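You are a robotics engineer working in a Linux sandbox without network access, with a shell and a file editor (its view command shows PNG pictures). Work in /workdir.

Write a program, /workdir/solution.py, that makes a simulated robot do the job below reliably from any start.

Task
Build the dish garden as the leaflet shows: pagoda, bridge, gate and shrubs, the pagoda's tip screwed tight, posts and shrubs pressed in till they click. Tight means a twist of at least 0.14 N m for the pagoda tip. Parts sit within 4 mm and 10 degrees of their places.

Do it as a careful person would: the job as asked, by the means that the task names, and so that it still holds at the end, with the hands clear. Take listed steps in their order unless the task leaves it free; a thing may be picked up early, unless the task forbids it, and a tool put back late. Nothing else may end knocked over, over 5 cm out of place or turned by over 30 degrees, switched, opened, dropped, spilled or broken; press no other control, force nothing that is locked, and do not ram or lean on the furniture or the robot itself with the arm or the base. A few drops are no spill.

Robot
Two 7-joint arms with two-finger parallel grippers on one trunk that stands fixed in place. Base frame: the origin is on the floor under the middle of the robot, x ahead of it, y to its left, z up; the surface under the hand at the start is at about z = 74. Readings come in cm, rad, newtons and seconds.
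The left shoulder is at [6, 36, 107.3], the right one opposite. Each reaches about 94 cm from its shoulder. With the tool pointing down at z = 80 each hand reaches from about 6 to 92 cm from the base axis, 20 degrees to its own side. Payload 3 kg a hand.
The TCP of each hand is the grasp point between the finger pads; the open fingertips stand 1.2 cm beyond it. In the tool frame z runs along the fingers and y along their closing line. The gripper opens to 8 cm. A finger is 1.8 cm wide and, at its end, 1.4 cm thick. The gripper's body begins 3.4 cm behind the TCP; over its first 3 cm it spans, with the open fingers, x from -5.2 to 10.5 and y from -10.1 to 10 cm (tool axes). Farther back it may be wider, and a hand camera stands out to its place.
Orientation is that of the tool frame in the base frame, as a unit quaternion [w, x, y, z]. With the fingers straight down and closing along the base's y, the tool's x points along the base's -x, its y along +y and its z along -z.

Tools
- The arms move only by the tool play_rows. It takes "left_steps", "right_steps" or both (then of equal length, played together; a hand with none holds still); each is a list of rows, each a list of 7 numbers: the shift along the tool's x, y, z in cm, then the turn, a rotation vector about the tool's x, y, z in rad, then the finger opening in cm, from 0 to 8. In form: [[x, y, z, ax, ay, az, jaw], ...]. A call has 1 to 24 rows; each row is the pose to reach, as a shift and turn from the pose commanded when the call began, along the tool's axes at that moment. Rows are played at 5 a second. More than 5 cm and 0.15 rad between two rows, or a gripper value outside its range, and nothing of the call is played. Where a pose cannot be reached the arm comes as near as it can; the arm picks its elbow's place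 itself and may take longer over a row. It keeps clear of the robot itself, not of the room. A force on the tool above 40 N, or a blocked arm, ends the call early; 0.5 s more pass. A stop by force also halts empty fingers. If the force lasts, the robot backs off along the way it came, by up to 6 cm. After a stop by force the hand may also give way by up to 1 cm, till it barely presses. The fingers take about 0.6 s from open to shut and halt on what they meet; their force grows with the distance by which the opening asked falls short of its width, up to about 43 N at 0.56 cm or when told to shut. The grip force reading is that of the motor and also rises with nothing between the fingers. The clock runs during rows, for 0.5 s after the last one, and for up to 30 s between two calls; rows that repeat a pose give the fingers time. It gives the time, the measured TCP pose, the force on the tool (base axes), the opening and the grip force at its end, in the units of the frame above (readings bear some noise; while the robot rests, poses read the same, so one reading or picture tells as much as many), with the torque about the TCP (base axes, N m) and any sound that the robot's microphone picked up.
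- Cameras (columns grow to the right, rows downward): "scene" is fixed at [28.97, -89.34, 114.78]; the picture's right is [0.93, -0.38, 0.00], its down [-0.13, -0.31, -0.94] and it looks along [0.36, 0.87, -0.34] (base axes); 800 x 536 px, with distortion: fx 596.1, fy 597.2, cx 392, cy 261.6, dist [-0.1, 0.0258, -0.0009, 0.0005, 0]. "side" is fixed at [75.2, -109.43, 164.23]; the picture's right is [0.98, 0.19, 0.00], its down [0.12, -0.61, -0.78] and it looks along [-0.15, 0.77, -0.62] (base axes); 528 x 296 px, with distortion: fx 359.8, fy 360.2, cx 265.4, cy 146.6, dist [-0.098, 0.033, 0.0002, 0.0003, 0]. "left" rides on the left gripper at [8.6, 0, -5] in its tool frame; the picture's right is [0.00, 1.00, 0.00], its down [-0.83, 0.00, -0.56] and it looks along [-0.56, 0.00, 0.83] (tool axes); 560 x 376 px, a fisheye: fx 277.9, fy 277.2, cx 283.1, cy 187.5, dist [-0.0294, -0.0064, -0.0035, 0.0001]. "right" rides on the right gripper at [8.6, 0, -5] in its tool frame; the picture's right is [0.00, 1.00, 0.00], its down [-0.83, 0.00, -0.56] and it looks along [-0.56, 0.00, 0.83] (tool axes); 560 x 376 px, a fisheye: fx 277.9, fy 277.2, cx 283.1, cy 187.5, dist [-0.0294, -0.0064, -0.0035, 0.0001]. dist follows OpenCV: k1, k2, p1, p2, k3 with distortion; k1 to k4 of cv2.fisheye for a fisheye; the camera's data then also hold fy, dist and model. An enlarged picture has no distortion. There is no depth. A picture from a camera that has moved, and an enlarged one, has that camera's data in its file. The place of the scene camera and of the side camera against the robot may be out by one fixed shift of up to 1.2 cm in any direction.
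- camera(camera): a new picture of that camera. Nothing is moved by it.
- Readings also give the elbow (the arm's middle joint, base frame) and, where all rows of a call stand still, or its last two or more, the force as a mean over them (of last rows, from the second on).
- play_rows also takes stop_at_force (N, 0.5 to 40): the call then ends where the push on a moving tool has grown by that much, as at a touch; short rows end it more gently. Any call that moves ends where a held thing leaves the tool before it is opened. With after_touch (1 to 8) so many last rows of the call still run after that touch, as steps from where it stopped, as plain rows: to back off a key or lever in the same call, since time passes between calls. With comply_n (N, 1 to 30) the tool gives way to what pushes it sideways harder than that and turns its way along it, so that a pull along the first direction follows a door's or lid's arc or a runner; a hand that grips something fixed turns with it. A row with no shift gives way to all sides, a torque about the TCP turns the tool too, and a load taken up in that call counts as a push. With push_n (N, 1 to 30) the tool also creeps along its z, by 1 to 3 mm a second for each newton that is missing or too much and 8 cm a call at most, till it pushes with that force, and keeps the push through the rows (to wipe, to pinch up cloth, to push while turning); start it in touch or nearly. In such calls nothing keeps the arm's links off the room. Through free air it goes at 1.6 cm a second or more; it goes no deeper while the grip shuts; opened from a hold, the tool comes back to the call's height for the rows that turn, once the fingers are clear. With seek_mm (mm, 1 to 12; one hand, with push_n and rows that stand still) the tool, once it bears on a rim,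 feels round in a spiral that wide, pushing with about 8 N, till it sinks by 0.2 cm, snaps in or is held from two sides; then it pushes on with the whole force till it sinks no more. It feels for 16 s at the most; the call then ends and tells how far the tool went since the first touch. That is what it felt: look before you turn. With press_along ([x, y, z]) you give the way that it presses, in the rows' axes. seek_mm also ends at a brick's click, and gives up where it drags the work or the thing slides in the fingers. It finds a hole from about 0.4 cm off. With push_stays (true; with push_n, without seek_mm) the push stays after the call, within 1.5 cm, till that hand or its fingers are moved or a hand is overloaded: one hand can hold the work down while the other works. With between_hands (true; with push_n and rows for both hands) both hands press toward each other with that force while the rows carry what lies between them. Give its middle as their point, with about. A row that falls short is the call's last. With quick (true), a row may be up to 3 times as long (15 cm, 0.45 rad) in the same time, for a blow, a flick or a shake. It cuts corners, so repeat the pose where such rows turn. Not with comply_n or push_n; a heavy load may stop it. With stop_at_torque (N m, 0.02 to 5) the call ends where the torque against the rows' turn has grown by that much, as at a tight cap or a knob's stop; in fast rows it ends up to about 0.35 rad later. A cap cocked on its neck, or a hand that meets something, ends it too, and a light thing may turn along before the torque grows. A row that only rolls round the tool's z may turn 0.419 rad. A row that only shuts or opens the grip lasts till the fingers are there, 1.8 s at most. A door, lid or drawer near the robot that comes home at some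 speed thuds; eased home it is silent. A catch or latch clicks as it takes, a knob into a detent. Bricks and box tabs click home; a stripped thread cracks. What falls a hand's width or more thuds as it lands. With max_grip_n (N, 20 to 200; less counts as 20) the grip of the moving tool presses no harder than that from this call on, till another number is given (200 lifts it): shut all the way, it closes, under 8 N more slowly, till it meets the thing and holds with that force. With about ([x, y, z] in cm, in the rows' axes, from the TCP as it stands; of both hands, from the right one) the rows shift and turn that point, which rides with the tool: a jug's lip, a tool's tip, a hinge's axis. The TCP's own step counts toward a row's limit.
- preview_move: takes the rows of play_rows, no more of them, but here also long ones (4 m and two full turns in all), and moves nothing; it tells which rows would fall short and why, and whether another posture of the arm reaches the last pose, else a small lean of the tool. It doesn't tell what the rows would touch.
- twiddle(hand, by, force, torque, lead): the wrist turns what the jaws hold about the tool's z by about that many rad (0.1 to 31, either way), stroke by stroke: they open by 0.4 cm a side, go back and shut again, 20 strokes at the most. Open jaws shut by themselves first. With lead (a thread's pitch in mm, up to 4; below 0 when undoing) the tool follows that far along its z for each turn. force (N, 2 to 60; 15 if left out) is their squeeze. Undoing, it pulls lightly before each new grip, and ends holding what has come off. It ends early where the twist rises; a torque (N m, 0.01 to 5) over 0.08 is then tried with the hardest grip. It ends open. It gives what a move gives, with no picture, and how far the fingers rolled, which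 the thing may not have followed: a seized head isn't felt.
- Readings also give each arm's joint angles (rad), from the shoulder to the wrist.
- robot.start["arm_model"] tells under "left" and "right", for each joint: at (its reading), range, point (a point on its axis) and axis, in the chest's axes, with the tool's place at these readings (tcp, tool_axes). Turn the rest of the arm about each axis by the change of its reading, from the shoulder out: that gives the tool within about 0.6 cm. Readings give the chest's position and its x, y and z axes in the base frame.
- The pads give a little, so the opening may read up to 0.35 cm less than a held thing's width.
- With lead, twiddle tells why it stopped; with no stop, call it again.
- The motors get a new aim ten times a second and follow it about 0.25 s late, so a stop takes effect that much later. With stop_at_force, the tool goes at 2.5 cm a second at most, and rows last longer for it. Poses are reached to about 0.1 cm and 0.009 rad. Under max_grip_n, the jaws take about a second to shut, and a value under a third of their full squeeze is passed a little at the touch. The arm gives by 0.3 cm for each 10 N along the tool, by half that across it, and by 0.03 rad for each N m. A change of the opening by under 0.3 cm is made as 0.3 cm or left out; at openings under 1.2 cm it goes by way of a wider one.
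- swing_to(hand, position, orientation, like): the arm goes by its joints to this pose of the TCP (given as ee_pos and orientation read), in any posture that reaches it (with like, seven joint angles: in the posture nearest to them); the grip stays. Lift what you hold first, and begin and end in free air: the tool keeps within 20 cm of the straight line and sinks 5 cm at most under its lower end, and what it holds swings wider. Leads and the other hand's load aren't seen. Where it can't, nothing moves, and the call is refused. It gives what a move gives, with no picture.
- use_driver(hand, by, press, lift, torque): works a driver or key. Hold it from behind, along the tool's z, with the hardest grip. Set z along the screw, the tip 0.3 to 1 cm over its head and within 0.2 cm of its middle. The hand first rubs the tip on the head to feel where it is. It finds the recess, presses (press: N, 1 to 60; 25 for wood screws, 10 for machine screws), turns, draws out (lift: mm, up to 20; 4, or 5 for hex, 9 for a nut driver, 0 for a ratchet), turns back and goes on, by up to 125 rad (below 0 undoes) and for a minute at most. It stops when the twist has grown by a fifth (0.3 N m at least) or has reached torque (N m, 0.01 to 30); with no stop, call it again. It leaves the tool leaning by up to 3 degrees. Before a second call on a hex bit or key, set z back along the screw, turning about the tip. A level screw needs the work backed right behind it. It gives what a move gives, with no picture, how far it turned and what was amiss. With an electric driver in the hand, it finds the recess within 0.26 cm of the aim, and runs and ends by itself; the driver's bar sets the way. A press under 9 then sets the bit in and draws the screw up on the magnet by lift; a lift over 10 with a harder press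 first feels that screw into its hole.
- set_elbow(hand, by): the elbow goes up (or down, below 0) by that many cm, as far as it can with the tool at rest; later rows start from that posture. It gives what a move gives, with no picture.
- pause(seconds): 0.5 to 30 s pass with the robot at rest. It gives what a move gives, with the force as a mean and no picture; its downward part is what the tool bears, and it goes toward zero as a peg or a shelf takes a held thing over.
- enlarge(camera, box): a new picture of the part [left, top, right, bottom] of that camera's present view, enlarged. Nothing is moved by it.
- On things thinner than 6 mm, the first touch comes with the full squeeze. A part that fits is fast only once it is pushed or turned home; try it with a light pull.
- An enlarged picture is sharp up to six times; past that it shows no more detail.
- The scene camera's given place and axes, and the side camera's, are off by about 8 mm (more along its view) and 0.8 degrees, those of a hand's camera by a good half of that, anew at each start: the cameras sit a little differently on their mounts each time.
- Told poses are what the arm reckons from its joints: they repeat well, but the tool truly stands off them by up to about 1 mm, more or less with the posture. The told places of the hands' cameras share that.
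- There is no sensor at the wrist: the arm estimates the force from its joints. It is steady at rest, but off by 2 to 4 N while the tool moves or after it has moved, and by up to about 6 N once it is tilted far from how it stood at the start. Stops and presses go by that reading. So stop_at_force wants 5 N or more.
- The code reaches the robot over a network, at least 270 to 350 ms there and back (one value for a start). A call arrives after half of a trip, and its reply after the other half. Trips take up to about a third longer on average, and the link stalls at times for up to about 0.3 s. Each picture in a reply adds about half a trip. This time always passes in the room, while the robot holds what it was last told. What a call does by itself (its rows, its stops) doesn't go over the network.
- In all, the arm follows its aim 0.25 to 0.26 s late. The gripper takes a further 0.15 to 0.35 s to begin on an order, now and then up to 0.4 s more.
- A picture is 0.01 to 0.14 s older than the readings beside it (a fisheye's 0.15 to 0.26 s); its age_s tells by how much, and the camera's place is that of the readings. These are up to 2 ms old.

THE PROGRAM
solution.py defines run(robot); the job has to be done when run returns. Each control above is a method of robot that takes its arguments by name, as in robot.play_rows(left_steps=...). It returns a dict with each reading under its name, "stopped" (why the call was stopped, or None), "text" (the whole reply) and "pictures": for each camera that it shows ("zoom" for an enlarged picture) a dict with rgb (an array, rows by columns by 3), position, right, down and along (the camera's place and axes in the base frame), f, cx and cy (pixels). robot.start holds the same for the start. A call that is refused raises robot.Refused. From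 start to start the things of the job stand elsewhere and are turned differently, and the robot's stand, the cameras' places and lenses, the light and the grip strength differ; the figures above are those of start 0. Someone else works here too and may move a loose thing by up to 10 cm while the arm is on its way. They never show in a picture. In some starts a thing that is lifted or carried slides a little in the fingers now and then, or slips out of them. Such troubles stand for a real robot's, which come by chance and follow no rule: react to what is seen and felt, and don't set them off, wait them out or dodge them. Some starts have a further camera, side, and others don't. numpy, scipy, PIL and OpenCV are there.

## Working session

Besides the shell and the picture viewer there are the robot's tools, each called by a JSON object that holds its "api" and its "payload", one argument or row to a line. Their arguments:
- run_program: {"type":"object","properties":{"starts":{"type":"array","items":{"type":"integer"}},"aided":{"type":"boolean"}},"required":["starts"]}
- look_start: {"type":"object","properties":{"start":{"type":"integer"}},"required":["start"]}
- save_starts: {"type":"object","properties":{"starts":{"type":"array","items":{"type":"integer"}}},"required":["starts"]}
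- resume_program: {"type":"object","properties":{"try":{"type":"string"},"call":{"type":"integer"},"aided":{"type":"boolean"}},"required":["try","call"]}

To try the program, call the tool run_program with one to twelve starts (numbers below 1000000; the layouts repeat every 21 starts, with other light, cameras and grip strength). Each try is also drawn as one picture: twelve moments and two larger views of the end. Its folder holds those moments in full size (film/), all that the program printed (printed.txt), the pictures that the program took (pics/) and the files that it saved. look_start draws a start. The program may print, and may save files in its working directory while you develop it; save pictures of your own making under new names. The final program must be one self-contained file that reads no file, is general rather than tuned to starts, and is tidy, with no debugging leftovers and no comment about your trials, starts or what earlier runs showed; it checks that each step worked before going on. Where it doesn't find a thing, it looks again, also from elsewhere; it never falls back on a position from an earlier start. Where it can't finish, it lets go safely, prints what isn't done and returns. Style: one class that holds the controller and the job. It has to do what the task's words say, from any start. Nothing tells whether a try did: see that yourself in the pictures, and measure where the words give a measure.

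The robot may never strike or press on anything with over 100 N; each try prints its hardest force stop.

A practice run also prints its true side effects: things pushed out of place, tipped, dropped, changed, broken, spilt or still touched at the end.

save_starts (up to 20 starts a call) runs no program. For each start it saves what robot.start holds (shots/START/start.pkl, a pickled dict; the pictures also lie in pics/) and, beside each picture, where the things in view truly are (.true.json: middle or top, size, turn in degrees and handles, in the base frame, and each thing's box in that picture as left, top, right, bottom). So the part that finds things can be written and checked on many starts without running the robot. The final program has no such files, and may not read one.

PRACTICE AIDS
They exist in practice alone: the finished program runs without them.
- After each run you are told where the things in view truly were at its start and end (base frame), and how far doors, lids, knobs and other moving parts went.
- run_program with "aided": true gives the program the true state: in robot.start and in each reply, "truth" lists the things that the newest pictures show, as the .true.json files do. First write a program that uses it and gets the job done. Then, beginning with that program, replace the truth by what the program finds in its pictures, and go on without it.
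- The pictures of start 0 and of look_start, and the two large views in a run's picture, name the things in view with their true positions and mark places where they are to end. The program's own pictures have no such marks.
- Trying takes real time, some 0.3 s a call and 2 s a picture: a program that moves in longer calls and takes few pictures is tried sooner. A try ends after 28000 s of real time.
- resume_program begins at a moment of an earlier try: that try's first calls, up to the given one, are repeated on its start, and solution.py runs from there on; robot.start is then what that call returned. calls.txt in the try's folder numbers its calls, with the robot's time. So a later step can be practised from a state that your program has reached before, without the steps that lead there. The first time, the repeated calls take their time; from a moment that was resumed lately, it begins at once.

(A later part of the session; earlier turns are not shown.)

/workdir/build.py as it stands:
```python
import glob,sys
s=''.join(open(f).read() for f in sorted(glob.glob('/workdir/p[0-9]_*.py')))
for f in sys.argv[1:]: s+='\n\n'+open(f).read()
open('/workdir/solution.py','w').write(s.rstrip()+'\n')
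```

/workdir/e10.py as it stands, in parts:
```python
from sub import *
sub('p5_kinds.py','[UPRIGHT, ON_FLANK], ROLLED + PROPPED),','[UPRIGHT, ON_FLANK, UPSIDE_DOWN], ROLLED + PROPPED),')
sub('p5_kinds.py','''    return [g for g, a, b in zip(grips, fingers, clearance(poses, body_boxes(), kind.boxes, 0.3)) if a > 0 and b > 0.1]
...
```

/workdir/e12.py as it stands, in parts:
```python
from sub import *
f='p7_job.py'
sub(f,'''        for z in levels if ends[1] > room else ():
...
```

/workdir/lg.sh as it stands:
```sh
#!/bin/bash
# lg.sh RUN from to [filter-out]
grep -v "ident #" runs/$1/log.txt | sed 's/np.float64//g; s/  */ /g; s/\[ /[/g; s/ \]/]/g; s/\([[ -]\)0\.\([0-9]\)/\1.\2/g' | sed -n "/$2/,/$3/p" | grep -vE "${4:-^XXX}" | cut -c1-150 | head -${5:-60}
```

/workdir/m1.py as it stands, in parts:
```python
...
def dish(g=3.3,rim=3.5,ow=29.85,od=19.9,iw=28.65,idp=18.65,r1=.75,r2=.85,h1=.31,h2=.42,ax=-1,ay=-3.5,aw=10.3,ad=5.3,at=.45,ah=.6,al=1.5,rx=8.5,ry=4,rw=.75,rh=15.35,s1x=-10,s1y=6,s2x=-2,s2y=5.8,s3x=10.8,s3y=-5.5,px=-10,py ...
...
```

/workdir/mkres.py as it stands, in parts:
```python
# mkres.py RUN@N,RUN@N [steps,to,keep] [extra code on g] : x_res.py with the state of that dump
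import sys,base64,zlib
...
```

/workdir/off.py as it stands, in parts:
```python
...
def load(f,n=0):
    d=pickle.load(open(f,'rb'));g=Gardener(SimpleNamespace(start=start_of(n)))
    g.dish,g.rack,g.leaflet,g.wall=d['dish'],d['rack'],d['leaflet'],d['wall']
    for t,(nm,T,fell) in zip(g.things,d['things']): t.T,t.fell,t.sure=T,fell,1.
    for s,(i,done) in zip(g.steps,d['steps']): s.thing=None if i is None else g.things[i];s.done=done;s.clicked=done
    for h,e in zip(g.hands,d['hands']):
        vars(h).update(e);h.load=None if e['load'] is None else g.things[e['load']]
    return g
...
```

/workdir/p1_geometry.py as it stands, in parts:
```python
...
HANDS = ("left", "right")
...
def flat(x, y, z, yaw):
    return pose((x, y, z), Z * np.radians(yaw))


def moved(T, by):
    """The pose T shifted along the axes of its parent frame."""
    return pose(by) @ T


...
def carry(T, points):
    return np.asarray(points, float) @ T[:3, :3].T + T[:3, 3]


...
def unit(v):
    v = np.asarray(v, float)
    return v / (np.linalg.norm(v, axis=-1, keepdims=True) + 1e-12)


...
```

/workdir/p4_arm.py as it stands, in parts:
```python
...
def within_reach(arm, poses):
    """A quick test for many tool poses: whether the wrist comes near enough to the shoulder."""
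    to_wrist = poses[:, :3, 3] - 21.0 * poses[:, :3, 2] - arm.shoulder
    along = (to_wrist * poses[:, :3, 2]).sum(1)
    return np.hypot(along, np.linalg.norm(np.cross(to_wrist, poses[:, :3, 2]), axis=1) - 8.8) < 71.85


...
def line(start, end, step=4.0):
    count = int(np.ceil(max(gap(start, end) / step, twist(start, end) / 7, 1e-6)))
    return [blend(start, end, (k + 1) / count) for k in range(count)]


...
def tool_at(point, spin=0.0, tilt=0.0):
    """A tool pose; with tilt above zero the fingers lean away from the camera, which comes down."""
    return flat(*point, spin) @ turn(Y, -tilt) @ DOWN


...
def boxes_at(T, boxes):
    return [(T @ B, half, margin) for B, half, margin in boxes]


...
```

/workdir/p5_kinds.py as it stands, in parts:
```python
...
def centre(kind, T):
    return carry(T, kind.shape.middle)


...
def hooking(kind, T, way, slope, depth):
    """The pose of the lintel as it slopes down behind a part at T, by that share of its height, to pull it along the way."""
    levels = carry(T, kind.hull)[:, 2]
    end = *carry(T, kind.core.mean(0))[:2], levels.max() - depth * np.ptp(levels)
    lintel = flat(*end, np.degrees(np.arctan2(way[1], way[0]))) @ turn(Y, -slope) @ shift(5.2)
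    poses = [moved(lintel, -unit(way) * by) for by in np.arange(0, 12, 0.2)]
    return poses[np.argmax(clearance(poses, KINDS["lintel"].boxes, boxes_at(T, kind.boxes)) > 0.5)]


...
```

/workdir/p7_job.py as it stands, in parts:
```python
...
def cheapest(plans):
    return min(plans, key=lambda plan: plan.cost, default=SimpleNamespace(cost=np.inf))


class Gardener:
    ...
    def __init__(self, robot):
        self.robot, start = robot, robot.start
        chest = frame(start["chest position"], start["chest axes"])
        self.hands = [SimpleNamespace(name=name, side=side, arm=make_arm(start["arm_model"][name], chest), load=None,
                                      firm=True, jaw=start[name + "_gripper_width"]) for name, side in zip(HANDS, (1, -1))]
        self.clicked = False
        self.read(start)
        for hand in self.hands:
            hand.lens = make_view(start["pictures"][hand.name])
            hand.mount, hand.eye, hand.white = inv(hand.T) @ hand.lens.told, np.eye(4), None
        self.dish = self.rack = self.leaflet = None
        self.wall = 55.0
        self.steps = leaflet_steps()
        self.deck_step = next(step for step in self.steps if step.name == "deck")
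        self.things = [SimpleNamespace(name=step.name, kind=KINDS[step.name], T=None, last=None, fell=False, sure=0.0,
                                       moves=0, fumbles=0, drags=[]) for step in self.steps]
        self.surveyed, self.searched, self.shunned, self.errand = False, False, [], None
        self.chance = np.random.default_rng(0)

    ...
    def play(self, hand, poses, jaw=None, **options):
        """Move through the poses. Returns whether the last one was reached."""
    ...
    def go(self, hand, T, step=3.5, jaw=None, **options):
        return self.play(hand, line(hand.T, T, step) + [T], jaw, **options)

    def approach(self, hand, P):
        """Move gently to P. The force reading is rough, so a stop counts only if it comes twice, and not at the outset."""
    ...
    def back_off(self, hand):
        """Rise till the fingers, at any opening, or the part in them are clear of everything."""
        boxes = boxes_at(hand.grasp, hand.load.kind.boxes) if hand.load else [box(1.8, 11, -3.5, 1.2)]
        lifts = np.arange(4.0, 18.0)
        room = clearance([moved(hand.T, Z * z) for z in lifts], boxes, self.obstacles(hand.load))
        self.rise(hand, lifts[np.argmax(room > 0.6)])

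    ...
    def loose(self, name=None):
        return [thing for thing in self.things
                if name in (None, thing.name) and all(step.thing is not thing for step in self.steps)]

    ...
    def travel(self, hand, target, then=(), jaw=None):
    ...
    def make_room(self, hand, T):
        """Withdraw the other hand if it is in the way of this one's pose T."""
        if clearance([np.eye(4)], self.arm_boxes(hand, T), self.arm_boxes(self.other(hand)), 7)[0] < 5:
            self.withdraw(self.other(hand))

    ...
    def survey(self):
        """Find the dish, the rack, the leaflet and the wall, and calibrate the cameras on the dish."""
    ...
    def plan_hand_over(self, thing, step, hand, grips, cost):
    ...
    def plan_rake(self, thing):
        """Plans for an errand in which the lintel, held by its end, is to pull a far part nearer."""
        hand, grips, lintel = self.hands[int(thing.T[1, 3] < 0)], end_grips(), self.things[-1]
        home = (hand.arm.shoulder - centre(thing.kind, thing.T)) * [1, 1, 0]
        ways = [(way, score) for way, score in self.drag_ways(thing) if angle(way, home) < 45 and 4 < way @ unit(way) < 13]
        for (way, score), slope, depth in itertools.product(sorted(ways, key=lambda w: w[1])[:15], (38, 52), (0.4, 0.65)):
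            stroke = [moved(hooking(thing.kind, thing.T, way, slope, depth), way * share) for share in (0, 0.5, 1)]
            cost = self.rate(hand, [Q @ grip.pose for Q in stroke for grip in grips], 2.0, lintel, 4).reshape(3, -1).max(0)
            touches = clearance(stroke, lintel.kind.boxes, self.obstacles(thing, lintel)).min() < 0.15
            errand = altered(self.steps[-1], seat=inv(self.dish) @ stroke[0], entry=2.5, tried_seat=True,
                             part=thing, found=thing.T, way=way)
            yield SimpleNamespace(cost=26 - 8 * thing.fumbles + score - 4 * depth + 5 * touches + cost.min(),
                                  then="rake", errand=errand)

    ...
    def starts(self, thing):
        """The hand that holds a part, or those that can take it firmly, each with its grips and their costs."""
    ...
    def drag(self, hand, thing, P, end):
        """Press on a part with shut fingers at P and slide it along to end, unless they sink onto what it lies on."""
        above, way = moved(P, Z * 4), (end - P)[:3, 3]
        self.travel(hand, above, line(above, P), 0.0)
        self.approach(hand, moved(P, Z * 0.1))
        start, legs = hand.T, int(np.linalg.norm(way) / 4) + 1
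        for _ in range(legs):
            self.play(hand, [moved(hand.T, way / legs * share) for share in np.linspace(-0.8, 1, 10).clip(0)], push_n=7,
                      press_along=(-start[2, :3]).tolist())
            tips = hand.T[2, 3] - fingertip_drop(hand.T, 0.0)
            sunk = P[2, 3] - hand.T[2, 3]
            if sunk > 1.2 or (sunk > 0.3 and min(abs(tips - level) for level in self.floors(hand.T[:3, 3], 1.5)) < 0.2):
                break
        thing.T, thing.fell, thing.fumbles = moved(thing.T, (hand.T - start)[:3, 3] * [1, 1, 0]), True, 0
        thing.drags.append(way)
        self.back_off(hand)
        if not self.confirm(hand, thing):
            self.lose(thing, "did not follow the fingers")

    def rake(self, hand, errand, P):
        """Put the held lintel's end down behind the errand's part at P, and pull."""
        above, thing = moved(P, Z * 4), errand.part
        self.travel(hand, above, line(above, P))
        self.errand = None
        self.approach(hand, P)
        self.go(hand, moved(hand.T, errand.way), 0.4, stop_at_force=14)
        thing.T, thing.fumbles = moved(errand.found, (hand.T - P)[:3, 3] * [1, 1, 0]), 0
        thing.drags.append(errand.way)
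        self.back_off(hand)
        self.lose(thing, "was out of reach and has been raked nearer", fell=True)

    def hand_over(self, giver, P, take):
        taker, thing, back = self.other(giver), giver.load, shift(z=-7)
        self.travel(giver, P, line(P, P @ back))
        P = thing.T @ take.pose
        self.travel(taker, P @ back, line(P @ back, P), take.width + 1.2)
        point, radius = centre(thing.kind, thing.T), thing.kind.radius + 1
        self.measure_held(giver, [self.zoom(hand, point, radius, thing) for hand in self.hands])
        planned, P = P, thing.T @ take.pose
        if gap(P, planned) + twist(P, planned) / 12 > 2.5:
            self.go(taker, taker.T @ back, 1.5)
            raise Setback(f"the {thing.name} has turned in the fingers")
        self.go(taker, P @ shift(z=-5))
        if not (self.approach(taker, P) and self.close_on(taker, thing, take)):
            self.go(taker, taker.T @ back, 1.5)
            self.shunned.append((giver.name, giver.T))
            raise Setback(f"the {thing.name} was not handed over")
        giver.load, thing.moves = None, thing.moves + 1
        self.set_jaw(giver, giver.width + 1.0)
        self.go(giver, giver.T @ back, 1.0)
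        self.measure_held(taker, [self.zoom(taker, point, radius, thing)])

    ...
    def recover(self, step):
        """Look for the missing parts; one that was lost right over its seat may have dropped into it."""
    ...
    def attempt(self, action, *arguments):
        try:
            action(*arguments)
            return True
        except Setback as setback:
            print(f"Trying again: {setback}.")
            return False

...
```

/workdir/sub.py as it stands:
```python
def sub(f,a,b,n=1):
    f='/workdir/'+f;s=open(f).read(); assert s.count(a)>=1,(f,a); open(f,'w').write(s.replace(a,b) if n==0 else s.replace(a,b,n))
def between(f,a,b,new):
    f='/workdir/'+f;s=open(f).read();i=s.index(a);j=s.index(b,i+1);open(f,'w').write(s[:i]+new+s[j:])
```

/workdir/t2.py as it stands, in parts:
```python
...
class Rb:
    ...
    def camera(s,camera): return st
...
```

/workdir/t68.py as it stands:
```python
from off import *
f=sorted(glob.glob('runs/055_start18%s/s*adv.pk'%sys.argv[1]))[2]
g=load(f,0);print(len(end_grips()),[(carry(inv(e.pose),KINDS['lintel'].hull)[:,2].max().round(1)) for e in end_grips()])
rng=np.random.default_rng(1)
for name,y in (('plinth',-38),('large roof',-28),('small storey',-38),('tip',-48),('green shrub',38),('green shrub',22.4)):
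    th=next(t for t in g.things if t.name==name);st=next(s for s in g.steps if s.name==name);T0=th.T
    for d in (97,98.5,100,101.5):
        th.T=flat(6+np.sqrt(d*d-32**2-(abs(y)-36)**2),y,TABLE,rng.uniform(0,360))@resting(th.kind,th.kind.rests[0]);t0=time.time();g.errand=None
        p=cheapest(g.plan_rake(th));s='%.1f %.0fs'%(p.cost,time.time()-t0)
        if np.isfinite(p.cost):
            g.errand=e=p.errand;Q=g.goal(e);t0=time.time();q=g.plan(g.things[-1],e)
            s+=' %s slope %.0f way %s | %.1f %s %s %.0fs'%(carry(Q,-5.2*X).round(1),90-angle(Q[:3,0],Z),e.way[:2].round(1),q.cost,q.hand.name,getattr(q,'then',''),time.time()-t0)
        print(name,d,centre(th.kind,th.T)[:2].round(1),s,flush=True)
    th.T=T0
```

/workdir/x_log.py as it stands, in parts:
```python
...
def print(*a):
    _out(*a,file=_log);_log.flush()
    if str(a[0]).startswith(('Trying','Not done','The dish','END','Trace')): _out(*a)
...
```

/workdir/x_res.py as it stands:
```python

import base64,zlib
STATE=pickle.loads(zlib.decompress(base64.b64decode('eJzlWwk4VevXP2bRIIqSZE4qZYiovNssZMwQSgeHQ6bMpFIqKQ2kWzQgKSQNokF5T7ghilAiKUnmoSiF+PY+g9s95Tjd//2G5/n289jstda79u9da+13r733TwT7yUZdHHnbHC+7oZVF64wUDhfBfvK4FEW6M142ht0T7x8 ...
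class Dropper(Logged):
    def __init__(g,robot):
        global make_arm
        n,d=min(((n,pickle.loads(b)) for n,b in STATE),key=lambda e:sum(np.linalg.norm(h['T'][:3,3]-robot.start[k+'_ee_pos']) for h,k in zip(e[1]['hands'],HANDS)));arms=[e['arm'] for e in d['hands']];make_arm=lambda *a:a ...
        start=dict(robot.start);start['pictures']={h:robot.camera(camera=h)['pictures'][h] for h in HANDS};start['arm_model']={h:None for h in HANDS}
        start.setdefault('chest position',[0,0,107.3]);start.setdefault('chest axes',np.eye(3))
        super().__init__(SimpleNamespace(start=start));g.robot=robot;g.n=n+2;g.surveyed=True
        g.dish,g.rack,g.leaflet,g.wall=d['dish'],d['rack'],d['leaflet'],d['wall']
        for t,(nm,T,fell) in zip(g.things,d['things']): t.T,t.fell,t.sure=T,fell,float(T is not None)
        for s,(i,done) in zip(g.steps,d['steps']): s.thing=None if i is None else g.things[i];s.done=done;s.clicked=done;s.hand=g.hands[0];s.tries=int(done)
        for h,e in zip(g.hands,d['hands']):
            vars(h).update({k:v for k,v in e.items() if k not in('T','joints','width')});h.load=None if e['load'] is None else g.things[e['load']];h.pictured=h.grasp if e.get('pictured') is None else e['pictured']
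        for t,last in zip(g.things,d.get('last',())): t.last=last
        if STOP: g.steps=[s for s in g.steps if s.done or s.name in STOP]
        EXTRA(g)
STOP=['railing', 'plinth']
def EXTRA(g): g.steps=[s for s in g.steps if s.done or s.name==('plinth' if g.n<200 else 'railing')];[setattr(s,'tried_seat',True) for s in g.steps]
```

```bash
cd /workdir; python3 - <<'E'
from sub import *
sub('p7_job.py',"[:15], (38, 52), (0.4, 0.65))","[:15], (28, 40), (0.35, 0.65))")
sub('p5_kinds.py',"boxes_at(T, kind.boxes)) > 0.5)]","boxes_at(T, kind.boxes)) > 0.4)]")
E
sed -i 's/for d in (97,98.5,100,101.5)/for d in (98.5,100,101.5)/; s/;print(len(end_grips.*//' t68.py; python3 t68.py 7
cat > mkmid.py <<'E'
# mkmid.py START nDone [steps,to,keep] [extra] : x_res.py that surveys anew and takes the first steps as done
import sys,pickle,base64,zlib
s=pickle.load(open('shots/%s/start.pkl'%sys.argv[1],'rb'))
d={k:s[k] for k in ('arm_model','chest position','chest axes')}
open('x_res.py','w').write('''

import base64,zlib
class Dropper(Logged):
    def __init__(g,robot):
        start={**robot.start,**pickle.loads(zlib.decompress(base64.b64decode(%r)))};start['pictures']={h:robot.camera(camera=h)['pictures'][h] for h in HANDS}
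        super().__init__(SimpleNamespace(start=start));g.robot=robot
        g.survey()
        for s,t in zip(g.steps,g.things):
            if g.steps.index(s) in DONE if 0 else any(s is g.steps[i] for i in DONE): t.T=g.dish@s.seat;t.sure=1.;s.thing=t;s.done=s.clicked=True;s.hand=g.hands[0];s.tries=1
        if STOP: g.stop=STOP
        EXTRA(g)
    def advance(g,step):
        if STOP and step.name not in STOP: raise RuntimeError('stop at '+step.name)
        super().advance(step)
DONE=%s
STOP=%r
def EXTRA(g): %s
'''%(base64.b64encode(zlib.compress(pickle.dumps(d))).decode(),sys.argv[2],sys.argv[3].split(',') if len(sys.argv)>3 and sys.argv[3] else [],sys.argv[4] if len(sys.argv)>4 else 'pass'))
E
python3 mkmid.py 210 "range(12)" && python3 build.py x_log.py x_res.py && python3 -c "import solution"
```

```text
plinth 98.5 [ 99.1 -38. ] 23.1 15s [104.3 -38.4  76.2] slope 28 way [-8.   0.6] | 5.7 left hand over 5s
plinth 100 [100.7 -38. ] inf 13s
plinth 101.5 [102.3 -38. ] inf 10s
large roof 98.5 [ 98.8 -28. ] 26.8 6s [102.4 -26.1  75.4] slope 40 way [-10.6  -5.6] | 9.5 left hand over 13s
large roof 100 [100.4 -28. ] inf 5s
large roof 101.5 [102. -28.] inf 4s
small storey 98.5 [ 99.1 -38. ] 22.6 10s [103.6 -39.   74.6] slope 28 way [-7.8  1.7] | 6.1 left hand over 5s
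small storey 100 [100.7 -38. ] 24.0 9s [104.3 -38.2  75. ] slope 28 way [-12.    0.8] | 6.1 left hand over 5s
small storey 101.5 [102.3 -38. ] inf 8s
tip 98.5 [ 98.4 -48. ] 22.0 12s [102.9 -47.8  74.8] slope 28 way [-8.  -0.6] | 7.0 left hand over 5s
tip 100 [100. -48.] 30.8 8s [103.2 -47.3  75.4] slope 28 way [-5.   0.3] | 5.7 left hand over 5s
tip 101.5 [101.6 -48. ] inf 10s
green shrub 98.5 [99.1 38. ] 23.5 8s [102.4  40.3  76.5] slope 28 way [-7.5 -2.7] | 5.4 right hand over 5s
green shrub 100 [100.7  38. ] inf 6s
green shrub 101.5 [102.3  38. ] inf 5s
green shrub 98.5 [98.2 22.4] 24.6 5s [101.   20.6  76.5] slope 40 way [-7.1  3.8] | 7.4 right hand over 5s
green shrub 100 [99.8 22.4] inf 4s
green shrub 101.5 [101.4  22.4] inf 5s
```

{"api": "resume_program", "payload": {
  "try": "057_start210",
  "call": 405,
  "aided": true
}}

```text
start 210: the program ran to its end; ended at 1627 s after 200 calls; force stops 0; side effects: none; picture: runs/059_start210/film.png
truly, at the start (base frame, cm): garden dish middle [68.6, -2.3, 82.4], turned -91.0 degrees; pagoda plinth middle [64.4, -32.6, 75.7], turned 146.0 degrees; large roof middle [90.1, -35.1, 75.0], turned 176.0 degrees; large storey middle [75.7, -33.7, 74.9], turned -83.0 degrees; medium roof middle [45.0, -28.3, 74.9], turned -12.0 degrees; small storey middle [40.7, -6.8, 74.8], turned -167.0 degrees; small roof middle [69.0, -45.3, 74.8], turned -165.0 degrees; bridge railing middle [67.4, 39.1, 78.0], turned -97.0 degrees; bridge railing middle [66.0, 28.2, 78.0], turned -97.0 degrees; bridge deck middle [47.7, -20.8, 75.2], turned 177.0 degrees; gate lintel middle [49.7, -0.1, 74.7], turned 164.0 degrees; pagoda tip middle [72.2, -23.3, 75.1], turned 1.0 degrees; gate post middle [60.3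, 38.5, 79.2], turned 83.0 degrees; gate post middle [59.5, 32.5, 79.2], turned 83.0 degrees; green shrub middle [90.1, 25.0, 75.9], turned 106.0 degrees; red shrub middle [56.6, 41.1, 76.3], turned -148.0 degrees
truly, at the end (base frame, cm): garden dish middle [68.6, -2.4, 82.4], turned -91.0 degrees; pagoda plinth middle [72.4, -10.9, 78.9], turned -91.0 degrees; large roof middle [72.4, -10.9, 81.6], turned 89.0 degrees; large storey middle [72.4, -10.9, 83.6], turned 89.0 degrees; medium roof middle [72.5, -10.9, 85.4], turned 89.0 degrees; small storey middle [72.4, -10.9, 87.2], turned -91.0 degrees; small roof middle [72.4, -11.0, 88.8], turned 178.0 degrees; bridge railing middle [63.3, -1.3, 80.2], turned -91.0 degrees; bridge railing middle [66.7, -1.3, 80.2], turned 89.0 degrees; bridge deck middle [65.0, -1.3, 78.4], turned -91.0 degrees; gate lintel middle [65.2, 7.7, 84.5], turned -91.0 degrees; pagoda tip middle [72.4, -10.9, 91.5], turned -63.0 degrees; gate post middle [68.4, 7.6, 80.5], turned 164.0 degrees; gate post middle [62.2, 7.8, 80.5], turned -47.0 degrees; green shrub middle [62.9, -13.1, 79.1], turned 105.0 degrees; red shrub middle [74.4, -0.5, 79.1], turned -31.0 degrees
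Trying again: the green shrub was out of reach and has been raked nearer.
The dish garden is built.
END t 1626.5 calls 198 real 653
```

```bash
cd /workdir; ./lg.sh 059_start210 "calib" "post plan" "^XXX" 70
```

```text
calib 8 share .94 [68.59 -2.31 74.] -91.18 [array([.49, .54, -.94, -.13, .34, -.22]), array([-.23, -.19, .54, .2 , -.01, -.16])]
survey t 1164.0 dish [68.59 -2.31 -91.18] rack [67.45 33.71 -97.76] leaflet [82.74 -3.05 -94.58] wall 64.5
 confirm #27 post 1.00 d [-.03 -.22 -0.] .1
 confirm #28 post .99 d [-.08 -.22 -0.] .2
 find_parts #46 []
== #46 RAKE green shrub plan 23.84 [97.47 23.16 78.9] [.38 -.28 .88] [-9.71 7.05 0.] 18.7s
== #46 t1203 lintel plan 6.28 right w2.0 0/-74 hand over 37/-90 [51.96 -2.72 92.64] 5.3s
 confirm #48 lintel 1.00 d [-.01 .02 0.] .0
 TRUTH #52 gate lintel [49.7 -.1 78.7] 164.0 0
 held #53 True r .79 w 1.95 d(tool) [-.05 -.02 0.] [.01 -.13 -.39]
 plan 5.50 right w1.9 0/-74 hand over 38/-90 [51.94 -2.75 92.65] 1.3s
 TRUTH #54 gate lintel [52.5 -.6 93.3] 180.0 51
 held #58 True l .56 r .17 w 1.95 d(tool) [-.1 -.02 .11] [.11 .62 .62]
 held #64 True l .58 w 2.01 d(tool) [-.05 .16 .06] [-.19 .65 -.11]
 plan 1.83 left w2.0 39/91 seat 48/36 .0s
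 TRUTH #66 gate lintel [97.8 22.7 100.1] -126.0 28
 TRUTH #67 gate lintel [97.7 22.9 83.4] -126.0 28
 TRUTH #68 gate lintel [97.8 22.7 79.6] -126.0 28
 TRUTH #69 gate lintel [90.2 28.1 79.7] -126.0 27
 TRUTH #69 green shrub [92.7 28.1 75.9] 100.0 90
 TRUTH #70 green shrub [92.5 29.5 75.9] 86.0 90
 TRUTH #71 gate lintel [88. 29.7 83.7] -126.0 27
 LOSE #71 green shrub [87.21 29.52 75.89]
Trying again: the green shrub was out of reach and has been raked nearer.
 TRUTH #72 gate lintel [43.4 15.3 82.9] -120.0 104
 TRUTH #73 gate lintel [43.1 15.4 79.8] -120.0 104
 TRUTH #75 gate lintel [47.1 13.1 74.7] -120.0 180
 confirm #77 lintel .65 d [1.23 -.37 0.] 15.8
 reident lintel 1.00 [47.13 13.14 74.7] tilt 0
 find_parts #84 []
== #84 t1331 green shrub plan 5.09 left w4.5 -42/-177 rest -42/150 [45.07 -2.38 75.89] 1.4s
 confirm #87 green shrub .99 d [-.02 .04 -0.] .6
 TRUTH #91 green shrub [92.5 29.4 79.9] 86.0 90
 held #92 True l .55 w 3.99 d(tool) [-1.01 -.09 1.1] [-2.53 8.43 2.8]
 plan 3.86 left w4.0 -42/-176 rest -33/146 [45.19 -2.17 76.87] 1.4s
 TRUTH #93 green shrub [44.1 -2.6 81.2] 124.0 98
 TRUTH #96 green shrub [44.3 -2.9 75.9] 124.0 90
 confirm #98 green shrub .99 d [.29 .15 -0.] 4.3
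== #98 t1376 green shrub plan 1.51 left w4.5 -53/-34 seat 37/-14 .5s
 confirm #102 green shrub .98 d [.02 .04 0.] .1
 TRUTH #106 green shrub [44.3 -2.8 79.9] 123.0 90
 held #107 True l .82 w 3.99 d(tool) [.03 .01 -0.] [-.79 .14 .36]
 plan .38 left w4.0 -53/-34 seat 37/-14 .0s
 TRUTH #108 green shrub [62.9 -13. 81.8] 105.0 0
 reg l .46 [-.02 -.08 -.12] | r .36 [-.01 -.02 .05] ang 100
 held #110 True l .51 r .50 w 3.99 d(tool) [.03 .13 .09] [-.08 .48 .25]
 lower left .11 [.01 .03] calls 3 F [-1.1 .5 1.7]
 #118 l [62.96 -13.06 80.4] F [3. .8 -1.4] w 3.99 | | snap
 press True calls 3 [.12 0. -.19]
 TRUTH #119 green shrub [62.9 -13.1 79.1] 105.0 0
 reg l .48 [-.04 -.06 -.09] | r .36 [-.04 0. .02] ang 87
 check #122 True ev .38 fill .90 .94 [.02 .01 -.02] .8
== #122 t1440 post plan .00 left w1.5 0/-82 seat 0/-59 .5s
```

View /workdir/runs/059_start210/film.png

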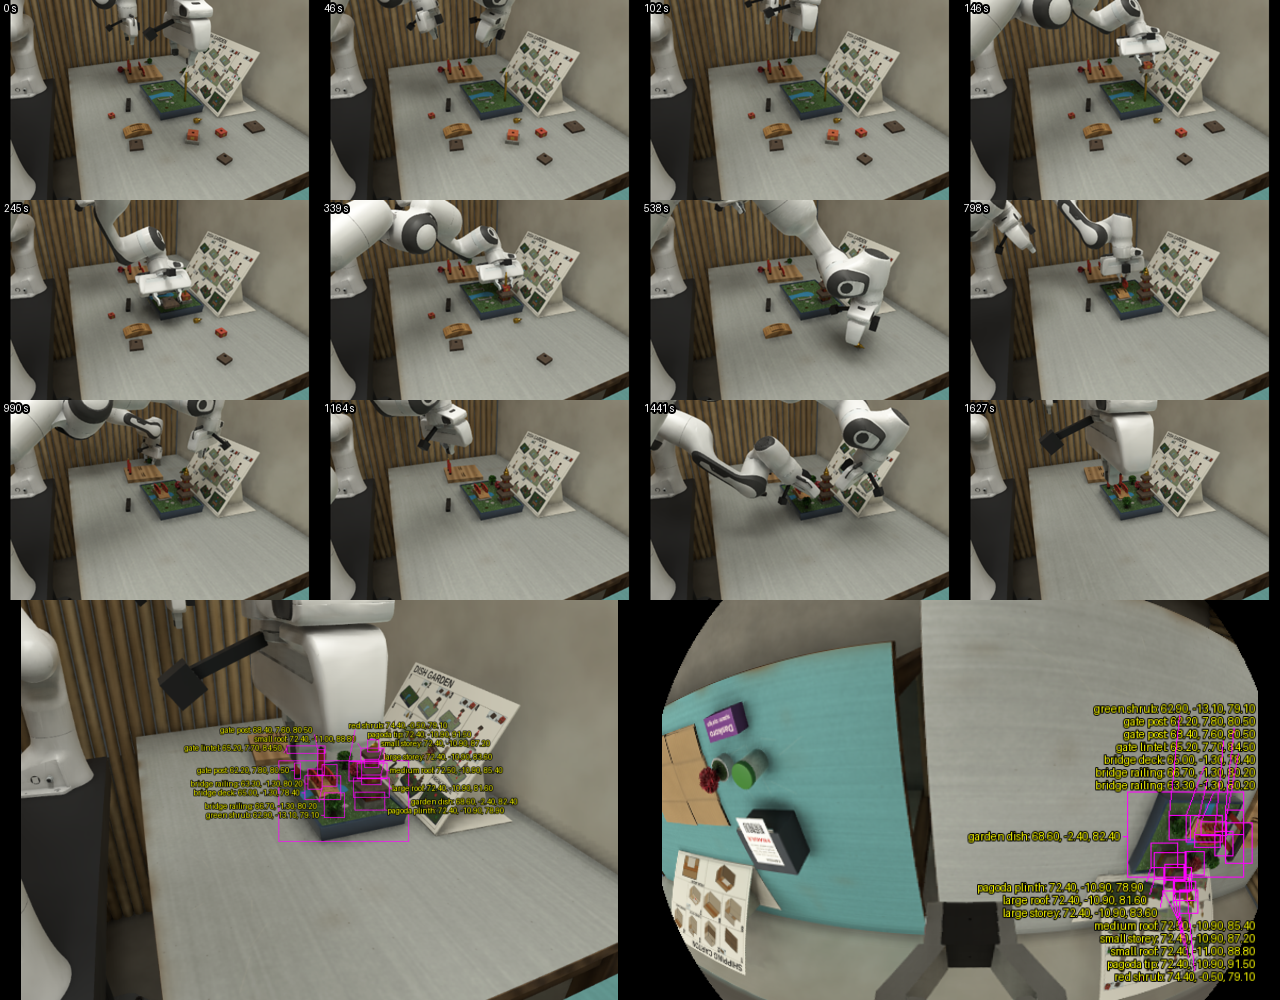

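```bash
cd /workdir; python3 - <<'E'
from sub import *
f='p7_job.py'
between(f,'    def rake(','    def hand_over(','''    def rake(self, hand, errand, P):
        """Put the lintel's end down behind the errand's part and pull; then pass it back, so that it can be laid flat."""
        above, thing, lintel = moved(P, Z * 4), errand.part, hand.load
        self.travel(hand, above, line(above, P))
        self.errand, self.searched = None, False
        self.approach(hand, P)
        self.go(hand, moved(hand.T, errand.way), 0.4, stop_at_force=14)
        self.note_slide(thing, errand.found, hand.T - P, errand.way)
        thing.last, thing.sure = centre(thing.kind, thing.T), 0.0
        self.back_off(hand)
        plan = cheapest(self.plan_hand_over(lintel, self.steps[-1], *self.starts(lintel)[0]))
        if np.isfinite(plan.cost):
            self.make_room(hand, plan.T)
            self.hand_over(hand, plan.T, plan.take)

    def note_slide(self, thing, start, motion, way):
        thing.T, thing.fell, thing.fumbles = moved(start, motion[:3, 3] * [1, 1, 0]), True, 0
        thing.drags.append(way)

''')
sub(f,'''        thing.T, thing.fell, thing.fumbles = moved(thing.T, (hand.T - start)[:3, 3] * [1, 1, 0]), True, 0
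        thing.drags.append(way)
''','''        self.note_slide(thing, thing.T, hand.T - start, way)
''')
E
cat > x_far.py <<'E'


class Dropper(Logged):
    """Pushes far parts out of reach and then fetches them."""
    def build(g):
        g.survey();g.recover(g.steps[0])
        dist=lambda t:min(np.linalg.norm(centre(t.kind,t.T)-h.arm.shoulder) for h in g.hands)
        far=[t for t in g.things[:-1] if t.T is not None and dist(t)>84 and abs(t.T[1,3]-g.leaflet[1,3])>24]
        far=[max(s,key=dist) for s in ([t for t in far if t.T[1,3]<0],[t for t in far if t.T[1,3]>0]) if s]
        for th in far:
            if not g.attempt(g.shove,th): continue
            step=next(s for s in g.steps if s.name==th.name);g.steps[12].thing=next((t for t in g.loose(th.name) if t is not th),None)
            for _ in range(14):
                g.attempt(g.advance,step)
                if any(h.load is th for h in g.hands): print('END fetched',th.name);break
            else: print('END failed',th.name)
            g.steps[12].thing=None;g.attempt(g.put_down)
    def shove(g,th):
        hand=g.hands[int(th.T[1,3]<0)];c=carry(th.T,th.kind.core.mean(0));u=unit((c-hand.arm.shoulder)*[1,1,0])
        P=tool_at(np.r_[(c-u*(th.kind.radius+2.5))[:2],76.2],np.degrees(np.arctan2(u[1],u[0]))+180,-50)
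        g.make_room(hand,P);g.travel(hand,moved(P,Z*5),line(moved(P,Z*5),P),1.0);g.approach(hand,P)
        rows=[moved(P,u*d) for d in np.arange(.5,25,.5)];rows=[T for T,ok in zip(rows,within_reach(hand.arm,np.array([moved(T,u*.15) for T in rows]))) if ok]
        if rows: g.play(hand,rows,stop_at_force=14)
        g.go(hand,moved(hand.T,Z*3-u*3),1.);g.back_off(hand)
        th.last,th.T,th.sure,g.searched=c+u*6,None,0.,False;print('SHOVED',th.name)
E
python3 build.py x_log.py x_far.py; python3 -c "import solution"; python3 -c "
for l in (20,3,5,0,4,17,15,2,16,18,19,9): print(l,[s for s in range(216,260) if s%21==l][0],end='; ')"
```

```text
20 230; 3 234; 5 236; 0 231; 4 235; 17 227; 15 225; 2 233; 16 226; 18 228; 19 229; 9 219; 
```

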